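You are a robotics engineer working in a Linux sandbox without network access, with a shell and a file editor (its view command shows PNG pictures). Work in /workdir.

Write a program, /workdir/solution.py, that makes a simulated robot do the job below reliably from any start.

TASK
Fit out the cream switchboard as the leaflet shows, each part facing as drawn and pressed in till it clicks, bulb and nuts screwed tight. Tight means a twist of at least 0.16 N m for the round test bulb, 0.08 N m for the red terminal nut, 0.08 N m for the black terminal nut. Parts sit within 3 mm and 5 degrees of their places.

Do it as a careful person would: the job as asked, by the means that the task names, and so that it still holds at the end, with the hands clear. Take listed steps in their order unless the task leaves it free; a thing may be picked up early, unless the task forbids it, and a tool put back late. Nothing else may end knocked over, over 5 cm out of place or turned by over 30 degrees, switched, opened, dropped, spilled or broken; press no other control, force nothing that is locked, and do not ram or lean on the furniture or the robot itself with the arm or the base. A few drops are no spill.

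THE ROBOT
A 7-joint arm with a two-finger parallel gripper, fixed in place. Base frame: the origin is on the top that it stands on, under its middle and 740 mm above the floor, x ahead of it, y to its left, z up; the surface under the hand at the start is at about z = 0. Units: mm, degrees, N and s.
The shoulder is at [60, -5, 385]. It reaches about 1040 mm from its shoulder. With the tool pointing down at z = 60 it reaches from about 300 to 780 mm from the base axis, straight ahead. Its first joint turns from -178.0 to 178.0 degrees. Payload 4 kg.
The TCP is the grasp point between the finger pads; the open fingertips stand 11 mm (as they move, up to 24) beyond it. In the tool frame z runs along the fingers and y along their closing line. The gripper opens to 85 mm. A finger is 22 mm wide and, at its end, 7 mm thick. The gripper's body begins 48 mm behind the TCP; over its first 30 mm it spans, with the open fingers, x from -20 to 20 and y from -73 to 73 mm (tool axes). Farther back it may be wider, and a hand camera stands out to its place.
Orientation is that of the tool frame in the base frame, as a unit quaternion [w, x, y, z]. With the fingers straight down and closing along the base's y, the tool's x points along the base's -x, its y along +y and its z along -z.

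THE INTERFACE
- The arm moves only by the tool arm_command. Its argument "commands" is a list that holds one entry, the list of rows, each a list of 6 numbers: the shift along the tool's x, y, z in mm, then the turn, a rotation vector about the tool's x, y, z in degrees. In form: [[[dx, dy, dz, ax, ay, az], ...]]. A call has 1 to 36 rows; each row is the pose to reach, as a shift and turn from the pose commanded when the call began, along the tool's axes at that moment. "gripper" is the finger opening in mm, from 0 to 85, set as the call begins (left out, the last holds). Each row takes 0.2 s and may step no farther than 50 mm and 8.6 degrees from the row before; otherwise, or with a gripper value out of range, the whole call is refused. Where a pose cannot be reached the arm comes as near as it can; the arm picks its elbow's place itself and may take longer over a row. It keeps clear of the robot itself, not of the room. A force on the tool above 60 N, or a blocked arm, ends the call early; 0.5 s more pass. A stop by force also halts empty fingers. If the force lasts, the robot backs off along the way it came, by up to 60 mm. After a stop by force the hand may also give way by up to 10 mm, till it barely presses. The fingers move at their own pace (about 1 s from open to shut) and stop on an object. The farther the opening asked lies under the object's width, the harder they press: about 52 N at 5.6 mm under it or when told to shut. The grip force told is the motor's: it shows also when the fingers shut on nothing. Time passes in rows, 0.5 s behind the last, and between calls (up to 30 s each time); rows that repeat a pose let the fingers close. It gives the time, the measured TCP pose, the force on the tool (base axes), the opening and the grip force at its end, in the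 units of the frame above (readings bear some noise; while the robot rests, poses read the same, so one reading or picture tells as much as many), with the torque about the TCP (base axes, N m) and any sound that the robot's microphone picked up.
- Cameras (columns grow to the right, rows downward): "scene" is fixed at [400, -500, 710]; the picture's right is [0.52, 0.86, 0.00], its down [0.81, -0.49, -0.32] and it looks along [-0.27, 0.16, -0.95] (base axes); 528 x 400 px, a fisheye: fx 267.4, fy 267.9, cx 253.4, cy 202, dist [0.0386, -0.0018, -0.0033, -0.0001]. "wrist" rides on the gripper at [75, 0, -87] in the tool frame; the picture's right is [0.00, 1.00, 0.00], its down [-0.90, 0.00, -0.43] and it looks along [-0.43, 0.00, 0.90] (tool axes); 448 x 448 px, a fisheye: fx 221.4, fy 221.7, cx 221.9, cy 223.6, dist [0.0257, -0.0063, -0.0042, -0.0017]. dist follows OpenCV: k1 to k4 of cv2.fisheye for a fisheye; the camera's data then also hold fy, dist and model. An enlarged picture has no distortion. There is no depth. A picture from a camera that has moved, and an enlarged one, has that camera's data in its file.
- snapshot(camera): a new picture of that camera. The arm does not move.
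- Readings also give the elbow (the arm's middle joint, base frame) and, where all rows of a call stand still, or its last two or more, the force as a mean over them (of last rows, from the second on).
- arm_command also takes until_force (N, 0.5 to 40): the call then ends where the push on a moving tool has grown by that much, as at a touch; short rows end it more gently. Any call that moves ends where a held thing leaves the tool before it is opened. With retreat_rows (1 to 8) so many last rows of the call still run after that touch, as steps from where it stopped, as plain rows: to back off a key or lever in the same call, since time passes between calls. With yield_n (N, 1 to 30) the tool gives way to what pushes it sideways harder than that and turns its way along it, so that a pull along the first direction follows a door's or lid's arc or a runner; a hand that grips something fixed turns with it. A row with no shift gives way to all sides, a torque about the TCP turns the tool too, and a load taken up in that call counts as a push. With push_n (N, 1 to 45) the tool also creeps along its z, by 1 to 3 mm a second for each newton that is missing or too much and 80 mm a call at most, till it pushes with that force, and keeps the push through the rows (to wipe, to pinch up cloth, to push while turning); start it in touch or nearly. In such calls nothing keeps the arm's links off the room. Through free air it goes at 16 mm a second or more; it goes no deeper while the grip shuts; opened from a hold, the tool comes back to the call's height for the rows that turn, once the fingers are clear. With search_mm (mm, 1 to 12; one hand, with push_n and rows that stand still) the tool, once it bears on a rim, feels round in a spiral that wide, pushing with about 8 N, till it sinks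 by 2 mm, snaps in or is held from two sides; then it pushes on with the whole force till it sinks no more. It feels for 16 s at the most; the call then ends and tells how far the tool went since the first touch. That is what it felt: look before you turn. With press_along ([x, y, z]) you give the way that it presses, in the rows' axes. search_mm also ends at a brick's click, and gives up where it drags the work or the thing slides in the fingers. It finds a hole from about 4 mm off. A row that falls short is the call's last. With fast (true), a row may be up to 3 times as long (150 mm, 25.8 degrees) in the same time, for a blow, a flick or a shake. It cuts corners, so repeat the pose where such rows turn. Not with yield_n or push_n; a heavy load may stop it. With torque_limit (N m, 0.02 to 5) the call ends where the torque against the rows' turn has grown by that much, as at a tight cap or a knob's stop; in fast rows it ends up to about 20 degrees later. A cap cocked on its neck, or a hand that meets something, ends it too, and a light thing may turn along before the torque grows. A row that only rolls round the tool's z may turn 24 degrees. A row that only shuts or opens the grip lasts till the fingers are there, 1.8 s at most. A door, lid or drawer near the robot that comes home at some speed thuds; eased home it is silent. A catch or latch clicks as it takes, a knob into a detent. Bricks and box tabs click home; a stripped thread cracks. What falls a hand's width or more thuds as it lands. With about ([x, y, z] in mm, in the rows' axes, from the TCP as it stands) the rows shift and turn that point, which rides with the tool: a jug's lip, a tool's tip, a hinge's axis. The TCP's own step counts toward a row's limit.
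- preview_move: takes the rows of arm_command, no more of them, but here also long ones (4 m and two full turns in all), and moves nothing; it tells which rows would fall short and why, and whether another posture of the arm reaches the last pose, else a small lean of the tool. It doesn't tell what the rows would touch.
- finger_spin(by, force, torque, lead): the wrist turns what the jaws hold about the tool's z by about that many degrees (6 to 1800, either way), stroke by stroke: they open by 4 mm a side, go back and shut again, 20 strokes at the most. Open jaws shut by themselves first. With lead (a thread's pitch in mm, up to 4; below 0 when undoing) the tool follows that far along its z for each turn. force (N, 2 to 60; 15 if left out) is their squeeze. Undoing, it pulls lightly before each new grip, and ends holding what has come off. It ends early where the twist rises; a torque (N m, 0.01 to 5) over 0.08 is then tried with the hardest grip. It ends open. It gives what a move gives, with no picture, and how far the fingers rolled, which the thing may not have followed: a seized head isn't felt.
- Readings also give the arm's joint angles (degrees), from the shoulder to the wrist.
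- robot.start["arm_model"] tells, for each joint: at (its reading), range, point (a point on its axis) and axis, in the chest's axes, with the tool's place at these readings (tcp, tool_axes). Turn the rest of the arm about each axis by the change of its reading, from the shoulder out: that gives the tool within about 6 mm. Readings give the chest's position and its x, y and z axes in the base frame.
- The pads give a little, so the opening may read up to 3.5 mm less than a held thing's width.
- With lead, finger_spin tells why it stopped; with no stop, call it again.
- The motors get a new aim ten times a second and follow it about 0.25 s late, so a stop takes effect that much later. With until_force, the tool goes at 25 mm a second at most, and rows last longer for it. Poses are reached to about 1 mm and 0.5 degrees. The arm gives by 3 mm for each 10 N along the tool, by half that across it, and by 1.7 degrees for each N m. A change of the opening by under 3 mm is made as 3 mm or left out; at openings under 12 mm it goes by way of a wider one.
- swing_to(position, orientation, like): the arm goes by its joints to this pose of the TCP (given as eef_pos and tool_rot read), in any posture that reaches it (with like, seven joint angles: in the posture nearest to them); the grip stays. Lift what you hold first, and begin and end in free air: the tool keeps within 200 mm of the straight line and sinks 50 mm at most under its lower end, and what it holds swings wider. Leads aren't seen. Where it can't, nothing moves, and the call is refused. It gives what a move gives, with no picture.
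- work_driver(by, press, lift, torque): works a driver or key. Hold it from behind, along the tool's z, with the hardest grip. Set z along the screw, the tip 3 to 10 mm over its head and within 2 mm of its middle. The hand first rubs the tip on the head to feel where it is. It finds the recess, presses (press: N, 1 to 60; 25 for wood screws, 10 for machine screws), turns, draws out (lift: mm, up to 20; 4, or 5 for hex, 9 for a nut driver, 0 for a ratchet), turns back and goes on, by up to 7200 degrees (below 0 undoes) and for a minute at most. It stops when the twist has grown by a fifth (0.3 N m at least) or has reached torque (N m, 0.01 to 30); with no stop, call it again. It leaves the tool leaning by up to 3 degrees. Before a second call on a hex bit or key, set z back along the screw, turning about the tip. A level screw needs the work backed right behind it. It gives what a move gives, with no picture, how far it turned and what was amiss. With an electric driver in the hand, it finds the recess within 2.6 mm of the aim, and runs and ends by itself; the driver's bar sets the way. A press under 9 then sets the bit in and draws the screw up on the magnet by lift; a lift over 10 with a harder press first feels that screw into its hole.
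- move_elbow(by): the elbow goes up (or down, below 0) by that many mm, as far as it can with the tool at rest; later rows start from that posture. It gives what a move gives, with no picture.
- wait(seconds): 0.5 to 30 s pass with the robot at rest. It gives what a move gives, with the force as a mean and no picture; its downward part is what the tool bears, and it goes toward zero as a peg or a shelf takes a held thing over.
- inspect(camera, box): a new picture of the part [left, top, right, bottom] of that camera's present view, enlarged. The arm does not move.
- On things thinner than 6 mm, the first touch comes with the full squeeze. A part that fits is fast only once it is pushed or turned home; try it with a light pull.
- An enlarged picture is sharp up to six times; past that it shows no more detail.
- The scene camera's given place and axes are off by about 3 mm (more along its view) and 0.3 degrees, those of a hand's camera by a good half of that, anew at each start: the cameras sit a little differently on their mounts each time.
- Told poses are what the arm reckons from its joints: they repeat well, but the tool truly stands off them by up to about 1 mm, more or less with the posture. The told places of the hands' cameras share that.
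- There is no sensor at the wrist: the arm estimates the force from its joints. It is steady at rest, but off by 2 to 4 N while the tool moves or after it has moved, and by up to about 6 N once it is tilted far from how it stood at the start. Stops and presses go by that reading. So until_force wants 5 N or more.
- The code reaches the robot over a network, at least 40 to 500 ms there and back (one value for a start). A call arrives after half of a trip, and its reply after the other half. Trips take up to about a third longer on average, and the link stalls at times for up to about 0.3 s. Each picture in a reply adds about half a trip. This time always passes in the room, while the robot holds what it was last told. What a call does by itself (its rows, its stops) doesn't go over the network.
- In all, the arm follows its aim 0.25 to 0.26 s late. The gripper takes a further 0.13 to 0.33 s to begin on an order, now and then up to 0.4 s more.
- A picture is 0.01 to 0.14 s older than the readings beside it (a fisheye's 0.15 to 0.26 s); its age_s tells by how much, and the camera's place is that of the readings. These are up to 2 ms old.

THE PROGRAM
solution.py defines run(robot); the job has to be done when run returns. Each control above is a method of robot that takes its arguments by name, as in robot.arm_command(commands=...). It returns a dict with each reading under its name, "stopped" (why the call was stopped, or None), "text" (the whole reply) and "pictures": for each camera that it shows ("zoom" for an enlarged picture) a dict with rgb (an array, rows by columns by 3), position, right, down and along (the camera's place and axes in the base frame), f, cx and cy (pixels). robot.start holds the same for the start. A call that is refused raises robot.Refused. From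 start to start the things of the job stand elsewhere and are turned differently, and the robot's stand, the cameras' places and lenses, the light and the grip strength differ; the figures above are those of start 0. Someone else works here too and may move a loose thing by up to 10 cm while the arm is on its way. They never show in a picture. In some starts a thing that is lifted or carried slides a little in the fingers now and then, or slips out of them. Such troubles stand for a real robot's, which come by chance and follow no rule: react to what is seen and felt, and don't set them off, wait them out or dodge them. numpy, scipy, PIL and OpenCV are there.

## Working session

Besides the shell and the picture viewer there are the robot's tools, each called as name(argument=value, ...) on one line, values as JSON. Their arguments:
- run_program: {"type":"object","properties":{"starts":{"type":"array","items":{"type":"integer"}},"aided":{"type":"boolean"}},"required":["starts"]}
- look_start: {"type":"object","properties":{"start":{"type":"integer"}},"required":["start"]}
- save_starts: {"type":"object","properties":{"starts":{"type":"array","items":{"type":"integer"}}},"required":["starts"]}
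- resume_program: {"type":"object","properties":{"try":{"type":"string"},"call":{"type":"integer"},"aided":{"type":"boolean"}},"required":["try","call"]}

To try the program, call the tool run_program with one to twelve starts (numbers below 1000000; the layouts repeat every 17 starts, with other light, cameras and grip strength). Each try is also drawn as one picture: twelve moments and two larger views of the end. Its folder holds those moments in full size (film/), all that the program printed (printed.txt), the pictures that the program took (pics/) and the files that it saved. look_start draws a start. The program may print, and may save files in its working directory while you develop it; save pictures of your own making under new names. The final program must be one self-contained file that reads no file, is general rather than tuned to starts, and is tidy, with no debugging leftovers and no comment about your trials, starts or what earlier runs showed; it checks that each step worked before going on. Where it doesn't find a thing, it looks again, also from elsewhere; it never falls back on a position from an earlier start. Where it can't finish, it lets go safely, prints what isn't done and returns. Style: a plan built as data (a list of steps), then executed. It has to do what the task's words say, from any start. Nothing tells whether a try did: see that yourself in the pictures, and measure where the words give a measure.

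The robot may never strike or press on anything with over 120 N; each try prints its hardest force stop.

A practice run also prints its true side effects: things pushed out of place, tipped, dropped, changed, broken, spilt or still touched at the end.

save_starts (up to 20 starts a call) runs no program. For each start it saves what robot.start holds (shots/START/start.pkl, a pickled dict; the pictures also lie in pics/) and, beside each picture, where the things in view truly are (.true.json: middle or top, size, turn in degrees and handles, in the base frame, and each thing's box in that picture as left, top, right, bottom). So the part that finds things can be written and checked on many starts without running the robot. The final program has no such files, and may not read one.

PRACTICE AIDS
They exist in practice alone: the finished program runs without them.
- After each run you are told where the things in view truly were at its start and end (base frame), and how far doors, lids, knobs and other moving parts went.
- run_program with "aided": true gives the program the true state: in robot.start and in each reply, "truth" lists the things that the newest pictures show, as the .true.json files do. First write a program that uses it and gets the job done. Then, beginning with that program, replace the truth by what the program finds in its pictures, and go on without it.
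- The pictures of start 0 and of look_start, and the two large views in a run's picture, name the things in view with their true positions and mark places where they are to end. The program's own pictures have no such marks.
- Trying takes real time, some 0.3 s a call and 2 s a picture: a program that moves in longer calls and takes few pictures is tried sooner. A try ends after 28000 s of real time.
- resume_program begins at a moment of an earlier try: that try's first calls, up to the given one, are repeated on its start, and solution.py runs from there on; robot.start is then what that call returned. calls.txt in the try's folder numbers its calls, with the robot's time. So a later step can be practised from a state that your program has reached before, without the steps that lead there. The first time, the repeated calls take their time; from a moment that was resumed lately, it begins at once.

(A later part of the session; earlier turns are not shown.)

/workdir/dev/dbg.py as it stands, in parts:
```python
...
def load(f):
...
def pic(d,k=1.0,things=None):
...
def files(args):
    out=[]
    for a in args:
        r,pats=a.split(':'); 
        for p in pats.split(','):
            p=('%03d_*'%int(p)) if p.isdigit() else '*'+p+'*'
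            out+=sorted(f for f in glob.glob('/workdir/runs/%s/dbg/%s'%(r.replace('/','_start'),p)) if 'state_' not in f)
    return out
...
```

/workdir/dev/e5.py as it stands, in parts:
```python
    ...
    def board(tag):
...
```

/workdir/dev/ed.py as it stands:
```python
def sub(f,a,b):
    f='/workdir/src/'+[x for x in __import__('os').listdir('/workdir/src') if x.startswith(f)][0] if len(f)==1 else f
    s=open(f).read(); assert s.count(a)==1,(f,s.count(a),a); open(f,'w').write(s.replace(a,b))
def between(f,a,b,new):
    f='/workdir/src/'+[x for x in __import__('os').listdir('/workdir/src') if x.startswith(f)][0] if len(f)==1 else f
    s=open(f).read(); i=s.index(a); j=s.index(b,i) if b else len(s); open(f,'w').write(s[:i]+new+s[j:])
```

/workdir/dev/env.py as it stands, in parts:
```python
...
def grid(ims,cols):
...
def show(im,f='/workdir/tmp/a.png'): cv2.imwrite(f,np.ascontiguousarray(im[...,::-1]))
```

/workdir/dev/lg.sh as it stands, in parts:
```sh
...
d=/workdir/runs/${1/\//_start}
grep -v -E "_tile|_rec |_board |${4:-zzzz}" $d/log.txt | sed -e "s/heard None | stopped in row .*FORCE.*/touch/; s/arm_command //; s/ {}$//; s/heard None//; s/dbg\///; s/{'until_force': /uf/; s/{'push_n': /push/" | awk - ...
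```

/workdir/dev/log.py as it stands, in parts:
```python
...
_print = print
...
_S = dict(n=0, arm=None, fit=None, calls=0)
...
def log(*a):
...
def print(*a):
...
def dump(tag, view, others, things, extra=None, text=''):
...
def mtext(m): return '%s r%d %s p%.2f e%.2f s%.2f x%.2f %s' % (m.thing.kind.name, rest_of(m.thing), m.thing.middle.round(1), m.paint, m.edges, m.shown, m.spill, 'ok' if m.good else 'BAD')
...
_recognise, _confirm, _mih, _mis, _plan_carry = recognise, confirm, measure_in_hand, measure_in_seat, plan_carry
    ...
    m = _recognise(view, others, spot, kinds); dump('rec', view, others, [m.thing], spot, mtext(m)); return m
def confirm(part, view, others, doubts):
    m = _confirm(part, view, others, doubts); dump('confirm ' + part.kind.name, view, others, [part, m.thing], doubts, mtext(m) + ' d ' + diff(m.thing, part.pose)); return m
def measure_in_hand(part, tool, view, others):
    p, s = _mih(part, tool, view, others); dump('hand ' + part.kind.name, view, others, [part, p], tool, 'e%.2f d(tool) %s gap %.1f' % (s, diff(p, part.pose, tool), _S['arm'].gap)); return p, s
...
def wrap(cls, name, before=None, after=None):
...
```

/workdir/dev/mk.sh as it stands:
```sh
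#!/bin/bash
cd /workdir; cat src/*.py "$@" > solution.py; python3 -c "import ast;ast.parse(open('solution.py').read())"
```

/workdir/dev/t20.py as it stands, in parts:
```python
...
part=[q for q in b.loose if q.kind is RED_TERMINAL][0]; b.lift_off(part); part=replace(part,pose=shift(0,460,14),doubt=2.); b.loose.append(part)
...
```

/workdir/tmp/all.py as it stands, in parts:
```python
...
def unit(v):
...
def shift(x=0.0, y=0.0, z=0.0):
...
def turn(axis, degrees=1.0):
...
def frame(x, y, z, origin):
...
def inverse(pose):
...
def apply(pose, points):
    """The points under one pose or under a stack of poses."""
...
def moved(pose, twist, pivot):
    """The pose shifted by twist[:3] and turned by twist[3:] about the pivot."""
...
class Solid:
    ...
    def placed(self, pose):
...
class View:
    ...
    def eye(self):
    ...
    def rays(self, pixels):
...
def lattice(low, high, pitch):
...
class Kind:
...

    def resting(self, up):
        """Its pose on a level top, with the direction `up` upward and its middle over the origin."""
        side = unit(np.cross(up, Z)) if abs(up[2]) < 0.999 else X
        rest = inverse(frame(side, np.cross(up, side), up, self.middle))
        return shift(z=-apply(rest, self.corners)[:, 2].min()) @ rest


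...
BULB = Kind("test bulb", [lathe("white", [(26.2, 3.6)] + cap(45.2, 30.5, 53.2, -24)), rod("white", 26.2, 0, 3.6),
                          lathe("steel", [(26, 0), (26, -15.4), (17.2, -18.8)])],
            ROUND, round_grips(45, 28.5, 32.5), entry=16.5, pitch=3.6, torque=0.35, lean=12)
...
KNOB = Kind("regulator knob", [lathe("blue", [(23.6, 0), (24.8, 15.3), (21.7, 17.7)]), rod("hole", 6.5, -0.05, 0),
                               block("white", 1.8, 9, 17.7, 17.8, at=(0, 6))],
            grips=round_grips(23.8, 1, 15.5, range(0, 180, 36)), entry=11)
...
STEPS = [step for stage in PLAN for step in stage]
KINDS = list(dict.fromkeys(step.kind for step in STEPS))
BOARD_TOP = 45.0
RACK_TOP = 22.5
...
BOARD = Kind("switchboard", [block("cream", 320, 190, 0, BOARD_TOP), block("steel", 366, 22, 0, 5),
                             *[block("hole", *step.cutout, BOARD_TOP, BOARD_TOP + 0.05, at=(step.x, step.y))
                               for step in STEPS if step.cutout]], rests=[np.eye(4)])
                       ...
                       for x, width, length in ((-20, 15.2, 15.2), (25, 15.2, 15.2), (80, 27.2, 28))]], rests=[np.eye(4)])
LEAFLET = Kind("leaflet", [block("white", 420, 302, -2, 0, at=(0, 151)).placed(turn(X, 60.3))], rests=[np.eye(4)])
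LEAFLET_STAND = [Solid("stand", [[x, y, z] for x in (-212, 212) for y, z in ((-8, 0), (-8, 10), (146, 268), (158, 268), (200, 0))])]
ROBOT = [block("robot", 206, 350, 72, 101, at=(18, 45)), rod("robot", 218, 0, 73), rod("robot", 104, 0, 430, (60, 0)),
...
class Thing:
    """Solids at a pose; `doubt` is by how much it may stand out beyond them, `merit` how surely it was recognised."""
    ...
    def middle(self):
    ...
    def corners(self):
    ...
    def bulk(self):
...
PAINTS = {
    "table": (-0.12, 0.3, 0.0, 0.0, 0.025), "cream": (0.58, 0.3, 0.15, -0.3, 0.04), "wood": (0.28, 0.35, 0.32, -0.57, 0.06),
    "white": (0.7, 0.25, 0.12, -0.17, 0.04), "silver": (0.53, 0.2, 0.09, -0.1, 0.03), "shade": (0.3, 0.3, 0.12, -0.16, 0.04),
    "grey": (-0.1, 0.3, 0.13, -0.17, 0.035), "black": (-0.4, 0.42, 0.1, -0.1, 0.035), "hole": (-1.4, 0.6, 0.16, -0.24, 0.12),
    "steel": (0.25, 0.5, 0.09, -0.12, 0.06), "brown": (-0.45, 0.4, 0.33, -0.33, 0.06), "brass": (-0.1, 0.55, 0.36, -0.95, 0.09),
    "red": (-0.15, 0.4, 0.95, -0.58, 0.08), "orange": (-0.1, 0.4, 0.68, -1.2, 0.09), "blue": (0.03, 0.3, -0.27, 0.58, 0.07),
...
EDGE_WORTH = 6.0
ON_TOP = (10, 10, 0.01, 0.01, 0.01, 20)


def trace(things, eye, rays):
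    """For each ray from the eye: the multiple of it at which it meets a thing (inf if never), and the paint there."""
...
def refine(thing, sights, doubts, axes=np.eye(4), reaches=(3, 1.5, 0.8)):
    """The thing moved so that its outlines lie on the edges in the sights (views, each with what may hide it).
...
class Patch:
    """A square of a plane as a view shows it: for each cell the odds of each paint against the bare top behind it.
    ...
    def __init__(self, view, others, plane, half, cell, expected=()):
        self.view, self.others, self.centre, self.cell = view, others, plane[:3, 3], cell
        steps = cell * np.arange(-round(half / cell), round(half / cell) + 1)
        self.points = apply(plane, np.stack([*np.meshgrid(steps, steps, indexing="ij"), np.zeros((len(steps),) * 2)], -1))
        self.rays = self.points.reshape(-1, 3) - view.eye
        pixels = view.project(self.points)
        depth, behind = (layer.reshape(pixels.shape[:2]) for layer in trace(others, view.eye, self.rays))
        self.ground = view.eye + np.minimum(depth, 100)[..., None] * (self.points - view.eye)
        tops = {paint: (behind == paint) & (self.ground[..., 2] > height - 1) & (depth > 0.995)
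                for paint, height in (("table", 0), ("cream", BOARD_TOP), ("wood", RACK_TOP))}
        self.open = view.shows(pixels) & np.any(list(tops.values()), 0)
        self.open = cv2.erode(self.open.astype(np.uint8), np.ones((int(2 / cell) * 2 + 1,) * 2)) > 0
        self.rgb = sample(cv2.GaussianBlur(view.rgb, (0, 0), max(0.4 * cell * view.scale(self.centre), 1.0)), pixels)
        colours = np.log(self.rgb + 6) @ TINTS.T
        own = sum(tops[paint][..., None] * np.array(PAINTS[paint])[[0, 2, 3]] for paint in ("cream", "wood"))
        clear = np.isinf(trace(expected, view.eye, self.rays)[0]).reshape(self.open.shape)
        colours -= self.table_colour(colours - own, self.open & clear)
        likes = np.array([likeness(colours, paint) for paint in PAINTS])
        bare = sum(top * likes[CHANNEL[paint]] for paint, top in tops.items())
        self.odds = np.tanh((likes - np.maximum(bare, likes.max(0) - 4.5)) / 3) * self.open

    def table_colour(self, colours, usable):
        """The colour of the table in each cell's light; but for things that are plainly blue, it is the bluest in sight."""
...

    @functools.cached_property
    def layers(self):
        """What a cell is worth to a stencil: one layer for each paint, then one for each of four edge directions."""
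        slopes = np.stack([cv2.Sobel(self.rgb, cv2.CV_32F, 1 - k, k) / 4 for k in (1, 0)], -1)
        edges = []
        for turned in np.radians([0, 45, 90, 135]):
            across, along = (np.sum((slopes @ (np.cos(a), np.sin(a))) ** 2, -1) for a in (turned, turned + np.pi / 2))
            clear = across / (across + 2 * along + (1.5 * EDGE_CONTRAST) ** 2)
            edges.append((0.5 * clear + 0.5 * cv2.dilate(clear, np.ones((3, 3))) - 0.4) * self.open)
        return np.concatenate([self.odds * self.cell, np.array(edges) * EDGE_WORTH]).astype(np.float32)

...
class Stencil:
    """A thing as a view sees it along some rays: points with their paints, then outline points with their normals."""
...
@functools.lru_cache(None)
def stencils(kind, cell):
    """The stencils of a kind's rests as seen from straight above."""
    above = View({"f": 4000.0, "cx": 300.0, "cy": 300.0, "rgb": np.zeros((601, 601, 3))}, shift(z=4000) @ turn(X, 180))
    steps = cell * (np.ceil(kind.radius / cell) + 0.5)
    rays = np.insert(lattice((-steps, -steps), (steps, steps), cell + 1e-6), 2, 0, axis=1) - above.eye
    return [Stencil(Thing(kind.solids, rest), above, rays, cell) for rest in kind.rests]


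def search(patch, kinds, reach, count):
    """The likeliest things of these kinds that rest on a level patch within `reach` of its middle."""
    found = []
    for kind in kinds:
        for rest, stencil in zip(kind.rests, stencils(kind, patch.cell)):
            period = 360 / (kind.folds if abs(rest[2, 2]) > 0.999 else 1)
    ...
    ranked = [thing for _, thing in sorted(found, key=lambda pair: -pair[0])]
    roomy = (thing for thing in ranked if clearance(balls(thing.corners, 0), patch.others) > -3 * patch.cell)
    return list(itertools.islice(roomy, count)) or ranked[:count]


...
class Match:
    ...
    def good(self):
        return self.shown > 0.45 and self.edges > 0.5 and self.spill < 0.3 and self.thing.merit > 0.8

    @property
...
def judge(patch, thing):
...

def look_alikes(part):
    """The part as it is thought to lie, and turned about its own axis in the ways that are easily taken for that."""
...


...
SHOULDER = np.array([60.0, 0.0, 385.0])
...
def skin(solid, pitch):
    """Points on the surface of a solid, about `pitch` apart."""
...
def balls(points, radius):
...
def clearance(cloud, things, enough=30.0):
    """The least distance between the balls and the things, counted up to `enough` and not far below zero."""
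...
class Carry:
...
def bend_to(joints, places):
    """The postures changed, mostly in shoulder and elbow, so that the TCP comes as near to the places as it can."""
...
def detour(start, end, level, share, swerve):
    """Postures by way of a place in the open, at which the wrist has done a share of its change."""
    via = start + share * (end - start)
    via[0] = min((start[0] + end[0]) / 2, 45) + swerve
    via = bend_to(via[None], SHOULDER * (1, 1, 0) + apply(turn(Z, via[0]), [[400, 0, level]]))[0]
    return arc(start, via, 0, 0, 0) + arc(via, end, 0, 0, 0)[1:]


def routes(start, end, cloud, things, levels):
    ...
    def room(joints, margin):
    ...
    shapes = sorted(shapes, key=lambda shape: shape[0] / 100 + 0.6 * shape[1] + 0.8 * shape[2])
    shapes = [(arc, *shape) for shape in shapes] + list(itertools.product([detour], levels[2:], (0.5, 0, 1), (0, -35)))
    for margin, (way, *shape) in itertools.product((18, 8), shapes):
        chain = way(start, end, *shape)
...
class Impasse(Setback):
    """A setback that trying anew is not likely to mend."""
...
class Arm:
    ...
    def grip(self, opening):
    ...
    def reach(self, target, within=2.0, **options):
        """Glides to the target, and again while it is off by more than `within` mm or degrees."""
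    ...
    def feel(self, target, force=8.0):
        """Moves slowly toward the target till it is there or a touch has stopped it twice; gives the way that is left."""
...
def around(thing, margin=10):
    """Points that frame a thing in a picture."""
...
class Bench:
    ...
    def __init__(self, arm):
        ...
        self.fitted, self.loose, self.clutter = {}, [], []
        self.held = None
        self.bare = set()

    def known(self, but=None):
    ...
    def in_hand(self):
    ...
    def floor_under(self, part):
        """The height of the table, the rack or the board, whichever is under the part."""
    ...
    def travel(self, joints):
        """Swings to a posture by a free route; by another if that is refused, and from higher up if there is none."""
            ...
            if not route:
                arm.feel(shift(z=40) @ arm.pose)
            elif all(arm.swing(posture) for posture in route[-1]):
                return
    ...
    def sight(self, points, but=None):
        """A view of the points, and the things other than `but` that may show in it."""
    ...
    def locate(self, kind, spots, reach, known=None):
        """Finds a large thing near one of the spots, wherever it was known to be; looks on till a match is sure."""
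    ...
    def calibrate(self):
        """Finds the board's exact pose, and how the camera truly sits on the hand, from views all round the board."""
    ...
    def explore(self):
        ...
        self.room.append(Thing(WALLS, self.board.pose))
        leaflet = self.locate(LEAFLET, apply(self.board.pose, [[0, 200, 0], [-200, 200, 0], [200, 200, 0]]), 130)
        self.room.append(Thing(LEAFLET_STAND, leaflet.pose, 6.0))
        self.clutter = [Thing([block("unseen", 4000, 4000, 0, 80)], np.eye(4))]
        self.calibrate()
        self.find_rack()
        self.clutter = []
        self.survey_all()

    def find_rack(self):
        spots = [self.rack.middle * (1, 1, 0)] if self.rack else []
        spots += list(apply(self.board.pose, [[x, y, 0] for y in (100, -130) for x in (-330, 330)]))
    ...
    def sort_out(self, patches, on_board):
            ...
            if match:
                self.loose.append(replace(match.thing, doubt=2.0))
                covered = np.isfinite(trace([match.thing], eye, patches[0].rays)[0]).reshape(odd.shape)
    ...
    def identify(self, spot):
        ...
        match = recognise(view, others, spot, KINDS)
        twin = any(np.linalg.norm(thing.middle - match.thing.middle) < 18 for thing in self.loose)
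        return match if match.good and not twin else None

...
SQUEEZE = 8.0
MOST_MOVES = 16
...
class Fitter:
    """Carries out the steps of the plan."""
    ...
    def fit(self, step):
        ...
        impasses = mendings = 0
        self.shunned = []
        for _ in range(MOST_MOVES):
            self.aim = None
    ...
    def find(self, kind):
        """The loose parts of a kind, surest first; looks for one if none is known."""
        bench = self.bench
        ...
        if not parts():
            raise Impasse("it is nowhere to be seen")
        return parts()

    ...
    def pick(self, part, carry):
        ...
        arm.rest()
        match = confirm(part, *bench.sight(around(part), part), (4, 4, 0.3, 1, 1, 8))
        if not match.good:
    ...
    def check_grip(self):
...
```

```bash
cd /workdir/dev && export OMP_NUM_THREADS=1 OPENBLAS_NUM_THREADS=1 && python3 - <<'E'
from ed import *
# leaflet
sub('b','''at=(0, 151)).placed(turn(X, 60.3))], rests=[np.eye(4)])''','''at=(0, 151)).placed(shift(z=4) @ turn(X, 60.3))], rests=[np.eye(4)])''')
sub('b','''((-8, 0), (-8, 10), (146, 268), (158, 268), (200, 0))''','''((-2, 0), (-2, 4), (148, 268), (158, 268), (200, 0))''')
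sub('f','''        leaflet = self.locate(LEAFLET, apply(self.board.pose, [[0, 200, 0], [-200, 200, 0], [200, 200, 0]]), 130)
        self.room.append(Thing(LEAFLET_STAND, leaflet.pose, 6.0))
''','''        self.find_leaflet(9.0)
''')
sub('f','''        self.calibrate()
        self.find_rack()
''','''        self.calibrate()
        self.find_leaflet(3.0)
        self.find_rack()
''')
sub('f','''    def find_rack(self):
''','''    def find_leaflet(self, doubt):
        spots = apply(self.board.pose, [[0, 200, 0], [-200, 200, 0], [200, 200, 0]])
        self.room[3:] = [Thing(LEAFLET_STAND, self.locate(LEAFLET, spots, 130, *self.room[3:]).pose, doubt)]

    def find_rack(self):
''')
# routes
sub('d','''    """Postures by way of a place in the open, at which the wrist has done a share of its change."""
    via = start + share * (end - start)
    via[0] = min((start[0] + end[0]) / 2, 45) + swerve
    via = bend_to(via[None], SHOULDER * (1, 1, 0) + apply(turn(Z, via[0]), [[400, 0, level]]))[0]
''','''    """Postures by way of a place in the open, at which the wrist (with no level, the arm) has done a share of its change."""
    via = start + share * (end - start)
    via[0] = min((start[0] + end[0]) / 2, 45) + swerve
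    if level:
        via = bend_to(via[None], SHOULDER * (1, 1, 0) + apply(turn(Z, via[0]), [[400, 0, level]]))[0]
''')
sub('d','''    shapes = [(arc, *shape) for shape in shapes] + list(itertools.product([detour], levels[2:], (0.5, 0, 1), (0, -35)))
''','''    shapes = [*((arc, *shape) for shape in shapes), *itertools.product([detour], levels[2:], (0.5, 0, 1), (0, -35)),
              *itertools.product([detour], [0], (0, 1), (25, 0))]
''')
sub('f','''                arm.feel(shift(z=40) @ arm.pose)
''','''                arm.feel(shift(z=np.clip(250 - arm.pose[2, 3], 0, 40)) @ arm.pose)
''')
# tumbles
sub('b','''    def resting(self, up):
''','''    @functools.cached_property
    def tumbles(self):
        """Its poses on a level top for all ways up, about 20 degrees apart."""
        counts = {tilt: int(18 / self.folds * np.sin(np.radians(tilt))) + 1 for tilt in range(0, 181, 20)}
        return [self.resting(apply(turn(Z, 360 / self.folds * k / count) @ turn(Y, tilt), Z))
                for tilt, count in counts.items() for k in range(count)]

    def resting(self, up):
''')
sub('c','''ON_TOP = (10, 10, 0.01, 0.01, 0.01, 20)
''','''ON_TOP = (10, 10, 0.01, 0.01, 0.01, 20)
AS_SEEN = (4, 4, 0.3, 1, 1, 8)
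ASKEW = (6, 6, 3, 12, 12, 12)
''')
sub('c','''        tops = {paint: (behind == paint) & (self.ground[..., 2] > height - 1) & (depth > 0.995)
                for paint, height in (("table", 0), ("cream", BOARD_TOP), ("wood", RACK_TOP))}
''','''        ahead = (1 - depth) * np.linalg.norm(self.points - view.eye, axis=-1)
        bounds = dict.fromkeys(PAINTS, (BOARD_TOP, 35)) | {"table": (0, 2.5), "wood": (RACK_TOP, 2.5)}
        tops = {paint: (behind == paint) & (self.ground[..., 2] > height - 1) & (ahead < most)
                for paint, (height, most) in bounds.items()}
''')
sub('c','''        colours -= self.table_colour(colours - own, self.open & clear)
''','''        colours -= self.table_colour(colours - own, self.open & clear & np.isin(behind, ("table", "cream", "wood")))
''')
sub('c','''def stencils(kind, cell):
    """The stencils of a kind's rests as seen from straight above."""
''','''def stencils(kind, cell, askew):
    """A kind's rests or its tumbles, each with its stencil as seen from straight above."""
''')
sub('c','''    return [Stencil(Thing(kind.solids, rest), above, rays, cell) for rest in kind.rests]
''','''    return [(rest, Stencil(Thing(kind.solids, rest), above, rays, cell)) for rest in (kind.tumbles if askew else kind.rests)]
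''')
sub('c','''def search(patch, kinds, reach, count):''','''def search(patch, kinds, reach, count, askew=False):''')
sub('c','''        for rest, stencil in zip(kind.rests, stencils(kind, patch.cell)):''','''        for rest, stencil in stencils(kind, patch.cell, askew):''')
sub('c','''if clearance(balls(thing.corners, 0), patch.others) > -3 * patch.cell)''','''if askew or clearance(balls(thing.corners, 0), patch.others) > -3 * patch.cell)''')
sub('c','''        return self.shown > 0.45 and self.edges > 0.5 and self.spill < 0.3 and self.thing.merit > 0.8
''','''        return self.thing.merit > 0.8 and self.edges > (0.5 if self.shown > 0.45 and self.spill < 0.3 else 0.8)
''')
between('c','def look_alikes(part):','def measure_in_hand(','''def rested(part, eye, others):
    """The part slid along the line of sight till it lies on those of the others whose place is sure."""
    way, supports = unit(part.middle - eye), [thing for thing in others if not thing.doubt]
    cloud = balls(apply(part.pose, np.concatenate([skin(solid, 8) for solid in part.bulk()])), 0)
    depth = next((depth for depth in range(20, -40, -1) if clearance(cloud + [*way * (depth + 2), 0], supports, 0) > -2.5), 0)
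    return replace(part, pose=shift(*way * depth) @ part.pose)


def make_out(view, others, spot, kind):
    """The best match for a part of this kind that may lie askew near the spot."""
    patch = Patch(view, others, shift(*spot), 70, 1.0)

    def best_of(parts, reaches):
        parts = (refine(rested(part, view.eye, others), [(view, others)], ASKEW, reaches=reaches) for part in parts)
        return max((judge(patch, part) for part in parts), key=attrgetter("worth"))

    rough = best_of(search(Patch(view, others, shift(*spot), 76, 2.0), [kind], 26, 20, True), (4, 3, 2, 1.3, 0.8))
    return best_of(look_alikes(replace(rough.thing, doubt=4.0)), (2, 1.3, 0.8))


def look_alikes(part):
    """The part as it is thought to lie, and turned about its own axis in the ways that are easily taken for that."""
    step = 15 if part.kind is KNOB and part.pose[2, 2] > 0.9 else 90
    return [replace(part, pose=part.pose @ turn(Z, yaw)) for yaw in np.arange(0, 360 / part.kind.folds, step)]


def confirm(part, view, others):
    """The best match for a part that is expected within some mm of its pose, and may have tipped."""
    toward = unit(view.eye - part.middle)
    side = unit(np.cross(toward, view.pose[:3, 1]))
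    plane = frame(side, np.cross(toward, side), toward, part.middle + part.kind.radius * toward)
    patch = Patch(view, others, plane, part.kind.radius + 12, 0.6, [part])

    def best_of(things, doubts, reaches):
        return max((judge(patch, refine(thing, [(view, others)], doubts, reaches=reaches)) for thing in things),
                   key=attrgetter("total"))

    def best_near(twists, doubts):
        starts = [replace(part, pose=moved(part.pose, twist, part.middle)) for twist in twists]
        return best_of(look_alikes(best_of(starts, doubts, (4, 2, 1, 0.6)).thing), doubts, (2, 1, 0.6))

    nudges = lattice((-4, -4, 0, 0, 0, 0), (4, 4, 0, 0, 0, 0), 4)
    match = best_near(nudges, AS_SEEN)
    if match.edges > 0.75 and part.doubt < 4:
        return match
    tipped = best_near([*nudges, *lattice((0, 0, -5, -18, -18, 0), (0, 0, 5, 18, 18, 0), 18)], ASKEW)
    return tipped if tipped.edges > match.edges + 0.08 * (part.doubt < 4) else match


''')
sub('g','''confirm(part, *bench.sight(around(part), part), (4, 4, 0.3, 1, 1, 8))''','''confirm(part, *bench.sight(around(part), part))''')
sub('f','''        self.held = None
        self.bare''','''        self.held = self.sought = None
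        self.bare''')
sub('f','''        twin = any(np.linalg.norm(thing.middle - match.thing.middle) < 18 for thing in self.loose)
''','''        if self.sought and not (match.good and match.edges > 0.75):
            askew = make_out(view, others, spot, self.sought)
            match = askew if askew.good and (not match.good or askew.edges > match.edges + 0.1) else match
        twin = any(np.linalg.norm(thing.middle - match.thing.middle) < 14 for thing in (*self.loose, *self.fitted.values()))
''')
sub('f','''replace(match.thing, doubt=2.0))''','''replace(match.thing, doubt=max(match.thing.doubt, 2.0)))''')
sub('g','''        self.shunned = []
        for _ in range(MOST_MOVES):''','''        self.shunned, self.bench.sought = [], step.kind
        for _ in range(MOST_MOVES):''')
sub('g','''        """The loose parts of a kind, surest first; looks for one if none is known."""''','''        """The loose parts of a kind, surest first, or those that lie on the board; looks for one if none is known."""''')
sub('g','''            raise Impasse("it is nowhere to be seen")
        return parts()''','''            raise Impasse("it is nowhere to be seen")
        return [part for part in parts() if bench.floor_under(part) == BOARD_TOP] or parts()''')
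E
python3 - <<'E'
import re
p='/workdir/dev/log.py'; s=open(p).read()
s=s.replace("""def confirm(part, view, others, doubts):
    m = _confirm(part, view, others, doubts); dump('confirm ' + part.kind.name, view, others, [part, m.thing], doubts,""","""_make_out = make_out
def make_out(view, others, spot, kind):
    m = _make_out(view, others, spot, kind); dump('askew', view, others, [m.thing], spot, mtext(m) + ' up %s' % m.thing.pose[2, :3].round(2)); return m
def confirm(part, view, others):
    m = _confirm(part, view, others); dump('confirm ' + part.kind.name, view, others, [part, m.thing], None,""")
open(p,'w').write(s)
E
cat > t21.py <<'E'
from dbg import *
np.set_printoptions(suppress=True,linewidth=200)
ims=[]
for fn in files(sys.argv[2:]):
    d=load(fn); t0=time.process_time()
    if 'confirm' in fn: m=confirm(d['things'][0],d['view'],d['others'])
    else: m=make_out(d['view'],d['others'],d['extra'],[k for k in KINDS if k.name==sys.argv[1]][0] if sys.argv[1]!='-' else d['things'][0].kind)
    tx='%s p%.2f e%.2f s%.2f x%.2f %s'%(m.thing.kind.name,m.paint,m.edges,m.shown,m.spill,'ok' if m.good else 'BAD')
    print(fn.split('/')[-1][:12],tx,m.thing.middle.round(1),m.thing.pose[2,:3].round(2),'low %.1f'%m.thing.corners[:,2].min(),'%.1fs'%(time.process_time()-t0)); d['text']=tx; ims.append(pic(d,float(os.environ.get('K',.6)),[m.thing]))
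show(grid(ims,int(os.environ.get('C',4))))
E
python3 t20.py | sed -n '/---/,$p' | sed -n 2,3p | cut -c1-200; python3 t21.py - 034/0:102,262,292,299,293,328 034/8:346,261
```

```text
[ 97.  46.   0. 103.   0.  31.  83.] 0.8892044295501317 (7, 'arm', 'robot')
[array([ 67.41134963,  47.61428264,  -3.16905564, 127.20469149,  60.87943388, -27.79069062,  29.52286401]), array([ 76.99472294,  42.25600593,  -1.96552769, 120.43556282,  30.31821367,   2.00236858,  
102_confirm_ red terminal p0.84 e0.92 s1.00 x0.32 ok [421.9 619.2  10.2] [ 1.   -0.   -0.01] low 0.2 0.3s
262_rec.pkl night lamp p0.75 e0.95 s1.00 x0.00 ok [239.2 372.1  20.5] [ 0.89 -0.01 -0.45] low -0.5 2.4s
292_rec.pkl night lamp p0.79 e0.93 s1.00 x0.00 ok [239.7 372.6  20.5] [ 0.89 -0.   -0.45] low -0.5 2.1s
299_rec.pkl night lamp p0.82 e0.89 s1.00 x0.00 ok [239.3 372.2  20.6] [ 0.9  -0.   -0.44] low -0.3 2.1s
293_confirm_ night lamp p0.74 e0.93 s0.99 x0.04 ok [238.6 373.1  21.4] [ 0.9   0.   -0.44] low 0.5 2.3s
328_confirm_ night lamp p0.76 e0.97 s1.00 x0.00 ok [239.  372.7  21.7] [ 0.9  -0.   -0.44] low 0.8 2.1s
346_confirm_ piano switch p0.89 e0.93 s0.41 x0.03 ok [ 137.7 -174.3   12.1] [-1.    0.    0.01] low 0.5 0.6s
261_confirm_ white socket p0.88 e0.99 s1.00 x0.00 ok [ -20.2 -542.6   26.6] [-1. -0. -0.] low 1.5 1.7s
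```

View /workdir/tmp/a.png

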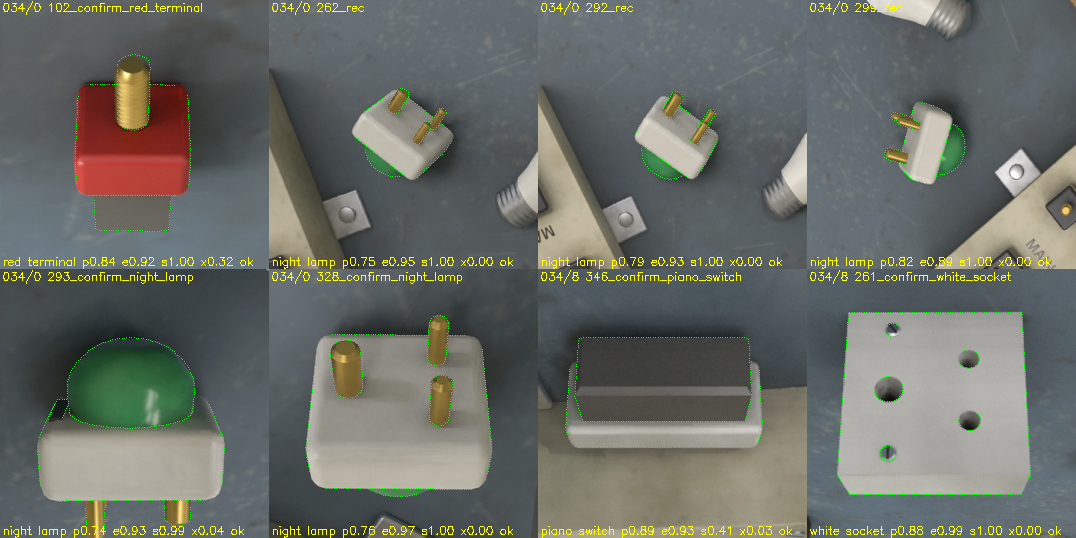

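```bash
cd /workdir/dev && export OMP_NUM_THREADS=1 OPENBLAS_NUM_THREADS=1 && cat > t22.py <<'E'
from dbg import *
import re
ims=[]
for run in sys.argv[1:]:
    dd='/workdir/runs/'+run.replace('/','_start'); L=open(dd+'/log.txt').read().split('\n'); got=0
    for l in L[::-1]:
        m=re.search(r'(dbg/\d+_tile)',l)
        if not m or got>=4: continue
        d=load(dd+'/'+m.group(1)+'.pkl'); v=d['view']; ray=v.rays(np.array(v.size)/2.); c=v.eye+ray*(45-v.eye[2])/ray[2]
        board=[t for t in d['others'] if t.kind is BOARD][0]
        if np.any(np.abs(apply(inverse(board.pose),c)[:2])>(150,110)): continue
        p=Patch(v,d['others'],shift(*c),100,2.0); odds=np.delete(p.odds,[0],0).max(0); odd=(cv2.GaussianBlur(np.maximum(odds,0),(0,0),1.5)>0.45)&p.open
        th=cv2.distanceTransform(np.pad(odd.astype(np.uint8),1),cv2.DIST_L2,5)[1:-1,1:-1]*2
        im=p.rgb.copy(); im[~p.open]*=0.4; im[odd]=im[odd]*0.5+(120,0,120); im[th>=5]=(255,255,0)
        ims.append(cv2.resize(im.clip(0,255).astype(np.uint8),None,fx=2.6,fy=2.6,interpolation=cv2.INTER_NEAREST)); got+=1
show(grid(ims[:16],4))
E
python3 t22.py 034/0 034/8 034/23 034/4
```

```text
(no output)
```

View /workdir/tmp/a.png

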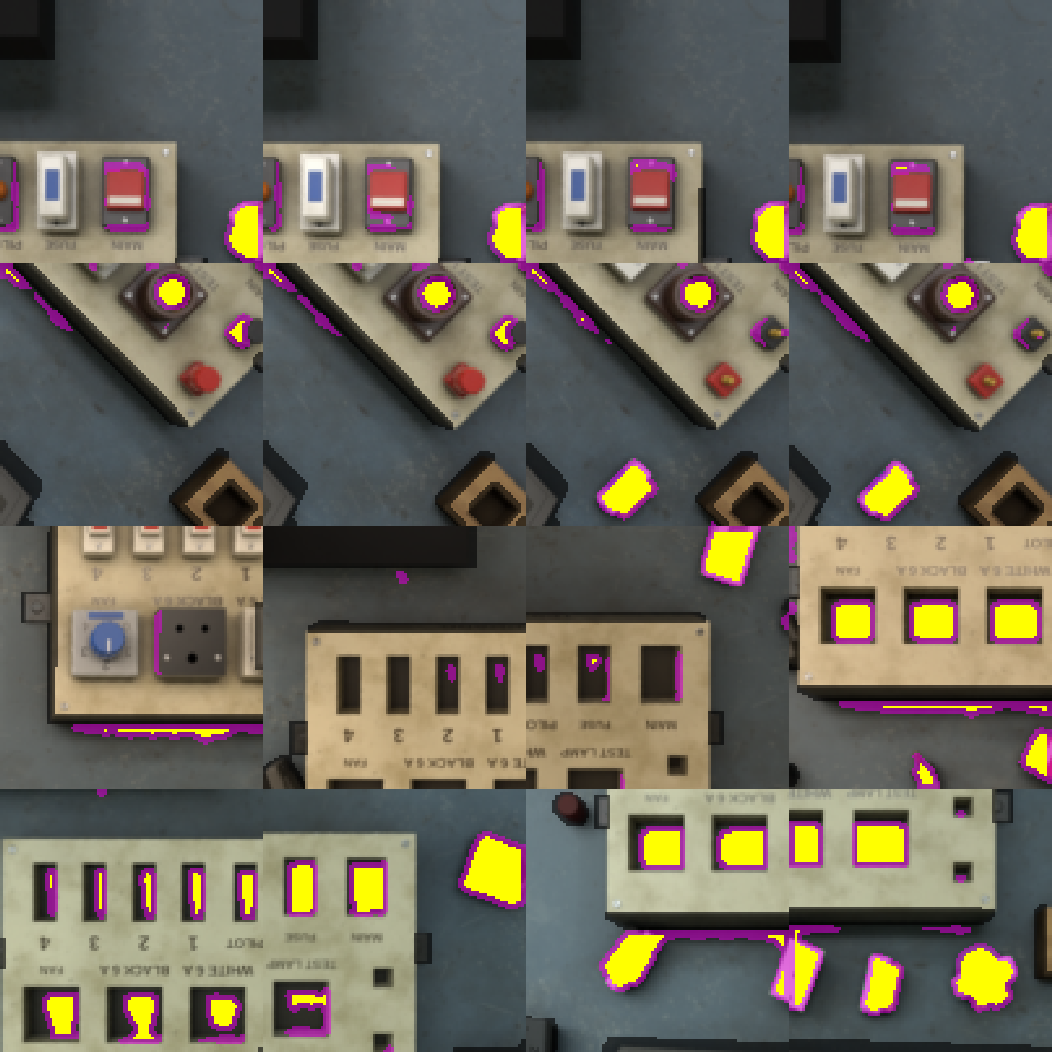

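```bash
cd /workdir/dev && export OMP_NUM_THREADS=1 OPENBLAS_NUM_THREADS=1 && python3 - <<'E'
from ed import *
sub('c','''        bounds = dict.fromkeys(PAINTS, (BOARD_TOP, 35)) | {"table": (0, 2.5), "wood": (RACK_TOP, 2.5)}
''','''        bounds = {paint: (BOARD_TOP, 35) for paint in PAINTS if paint != "hole"} | {"table": (0, 2.5), "wood": (RACK_TOP, 2.5)}
''')
E
cat > x_drop.py <<'E'


# ---- dev: practice the recovery by letting parts fall over the board ----
_DROPPED = set()
def _remember(self, step): _S['step'] = step
wrap(Fitter, 'fit', _remember)
_bring = Fitter.bring
def _dropping_bring(self, stand, support, entry):
    step = _S['step']; k = STEPS.index(step)
    rng = np.random.default_rng(int(abs(self.bench.board.pose[0, 3] * 1000)) + k)
    if support is self.bench.board and step not in _DROPPED and step.kind is not BULB and rng.random() < 0.45:
        _DROPPED.add(step); arm = self.arm
        self.bench.travel(stand.joints)
        arm.reach(shift(z=20) @ arm.pose)
        way = unit(self.bench.board.middle - stand.part[:3, 3]) * (1, 1, 0) * rng.uniform(0, 35) + [*rng.uniform(-20, 20, 2), 0]
        arm.feel(shift(*way) @ arm.pose)
        log('INJECT', step.kind.name, apply(inverse(self.bench.board.pose), self.bench.in_hand().middle).round())
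        arm.grip(self.hold.opening); arm.grip(self.hold.width - SQUEEZE)
        self.check_grip()
    return _bring(self, stand, support, entry)
Fitter.bring = _dropping_bring
def print(*a):
    e = sys.exc_info()[1]
    if e is not None and not isinstance(e, Setback): a += ('BUG', traceback.format_exc()[-700:])
    log('!!', *a)
    if str(a[0]).startswith(('Not', 'The', 'Stop', 'Trace')): _print(*a)
E
./mk.sh dev/log.py dev/x_drop.py; python3 -V
```

```text
Python 3.13.15
```

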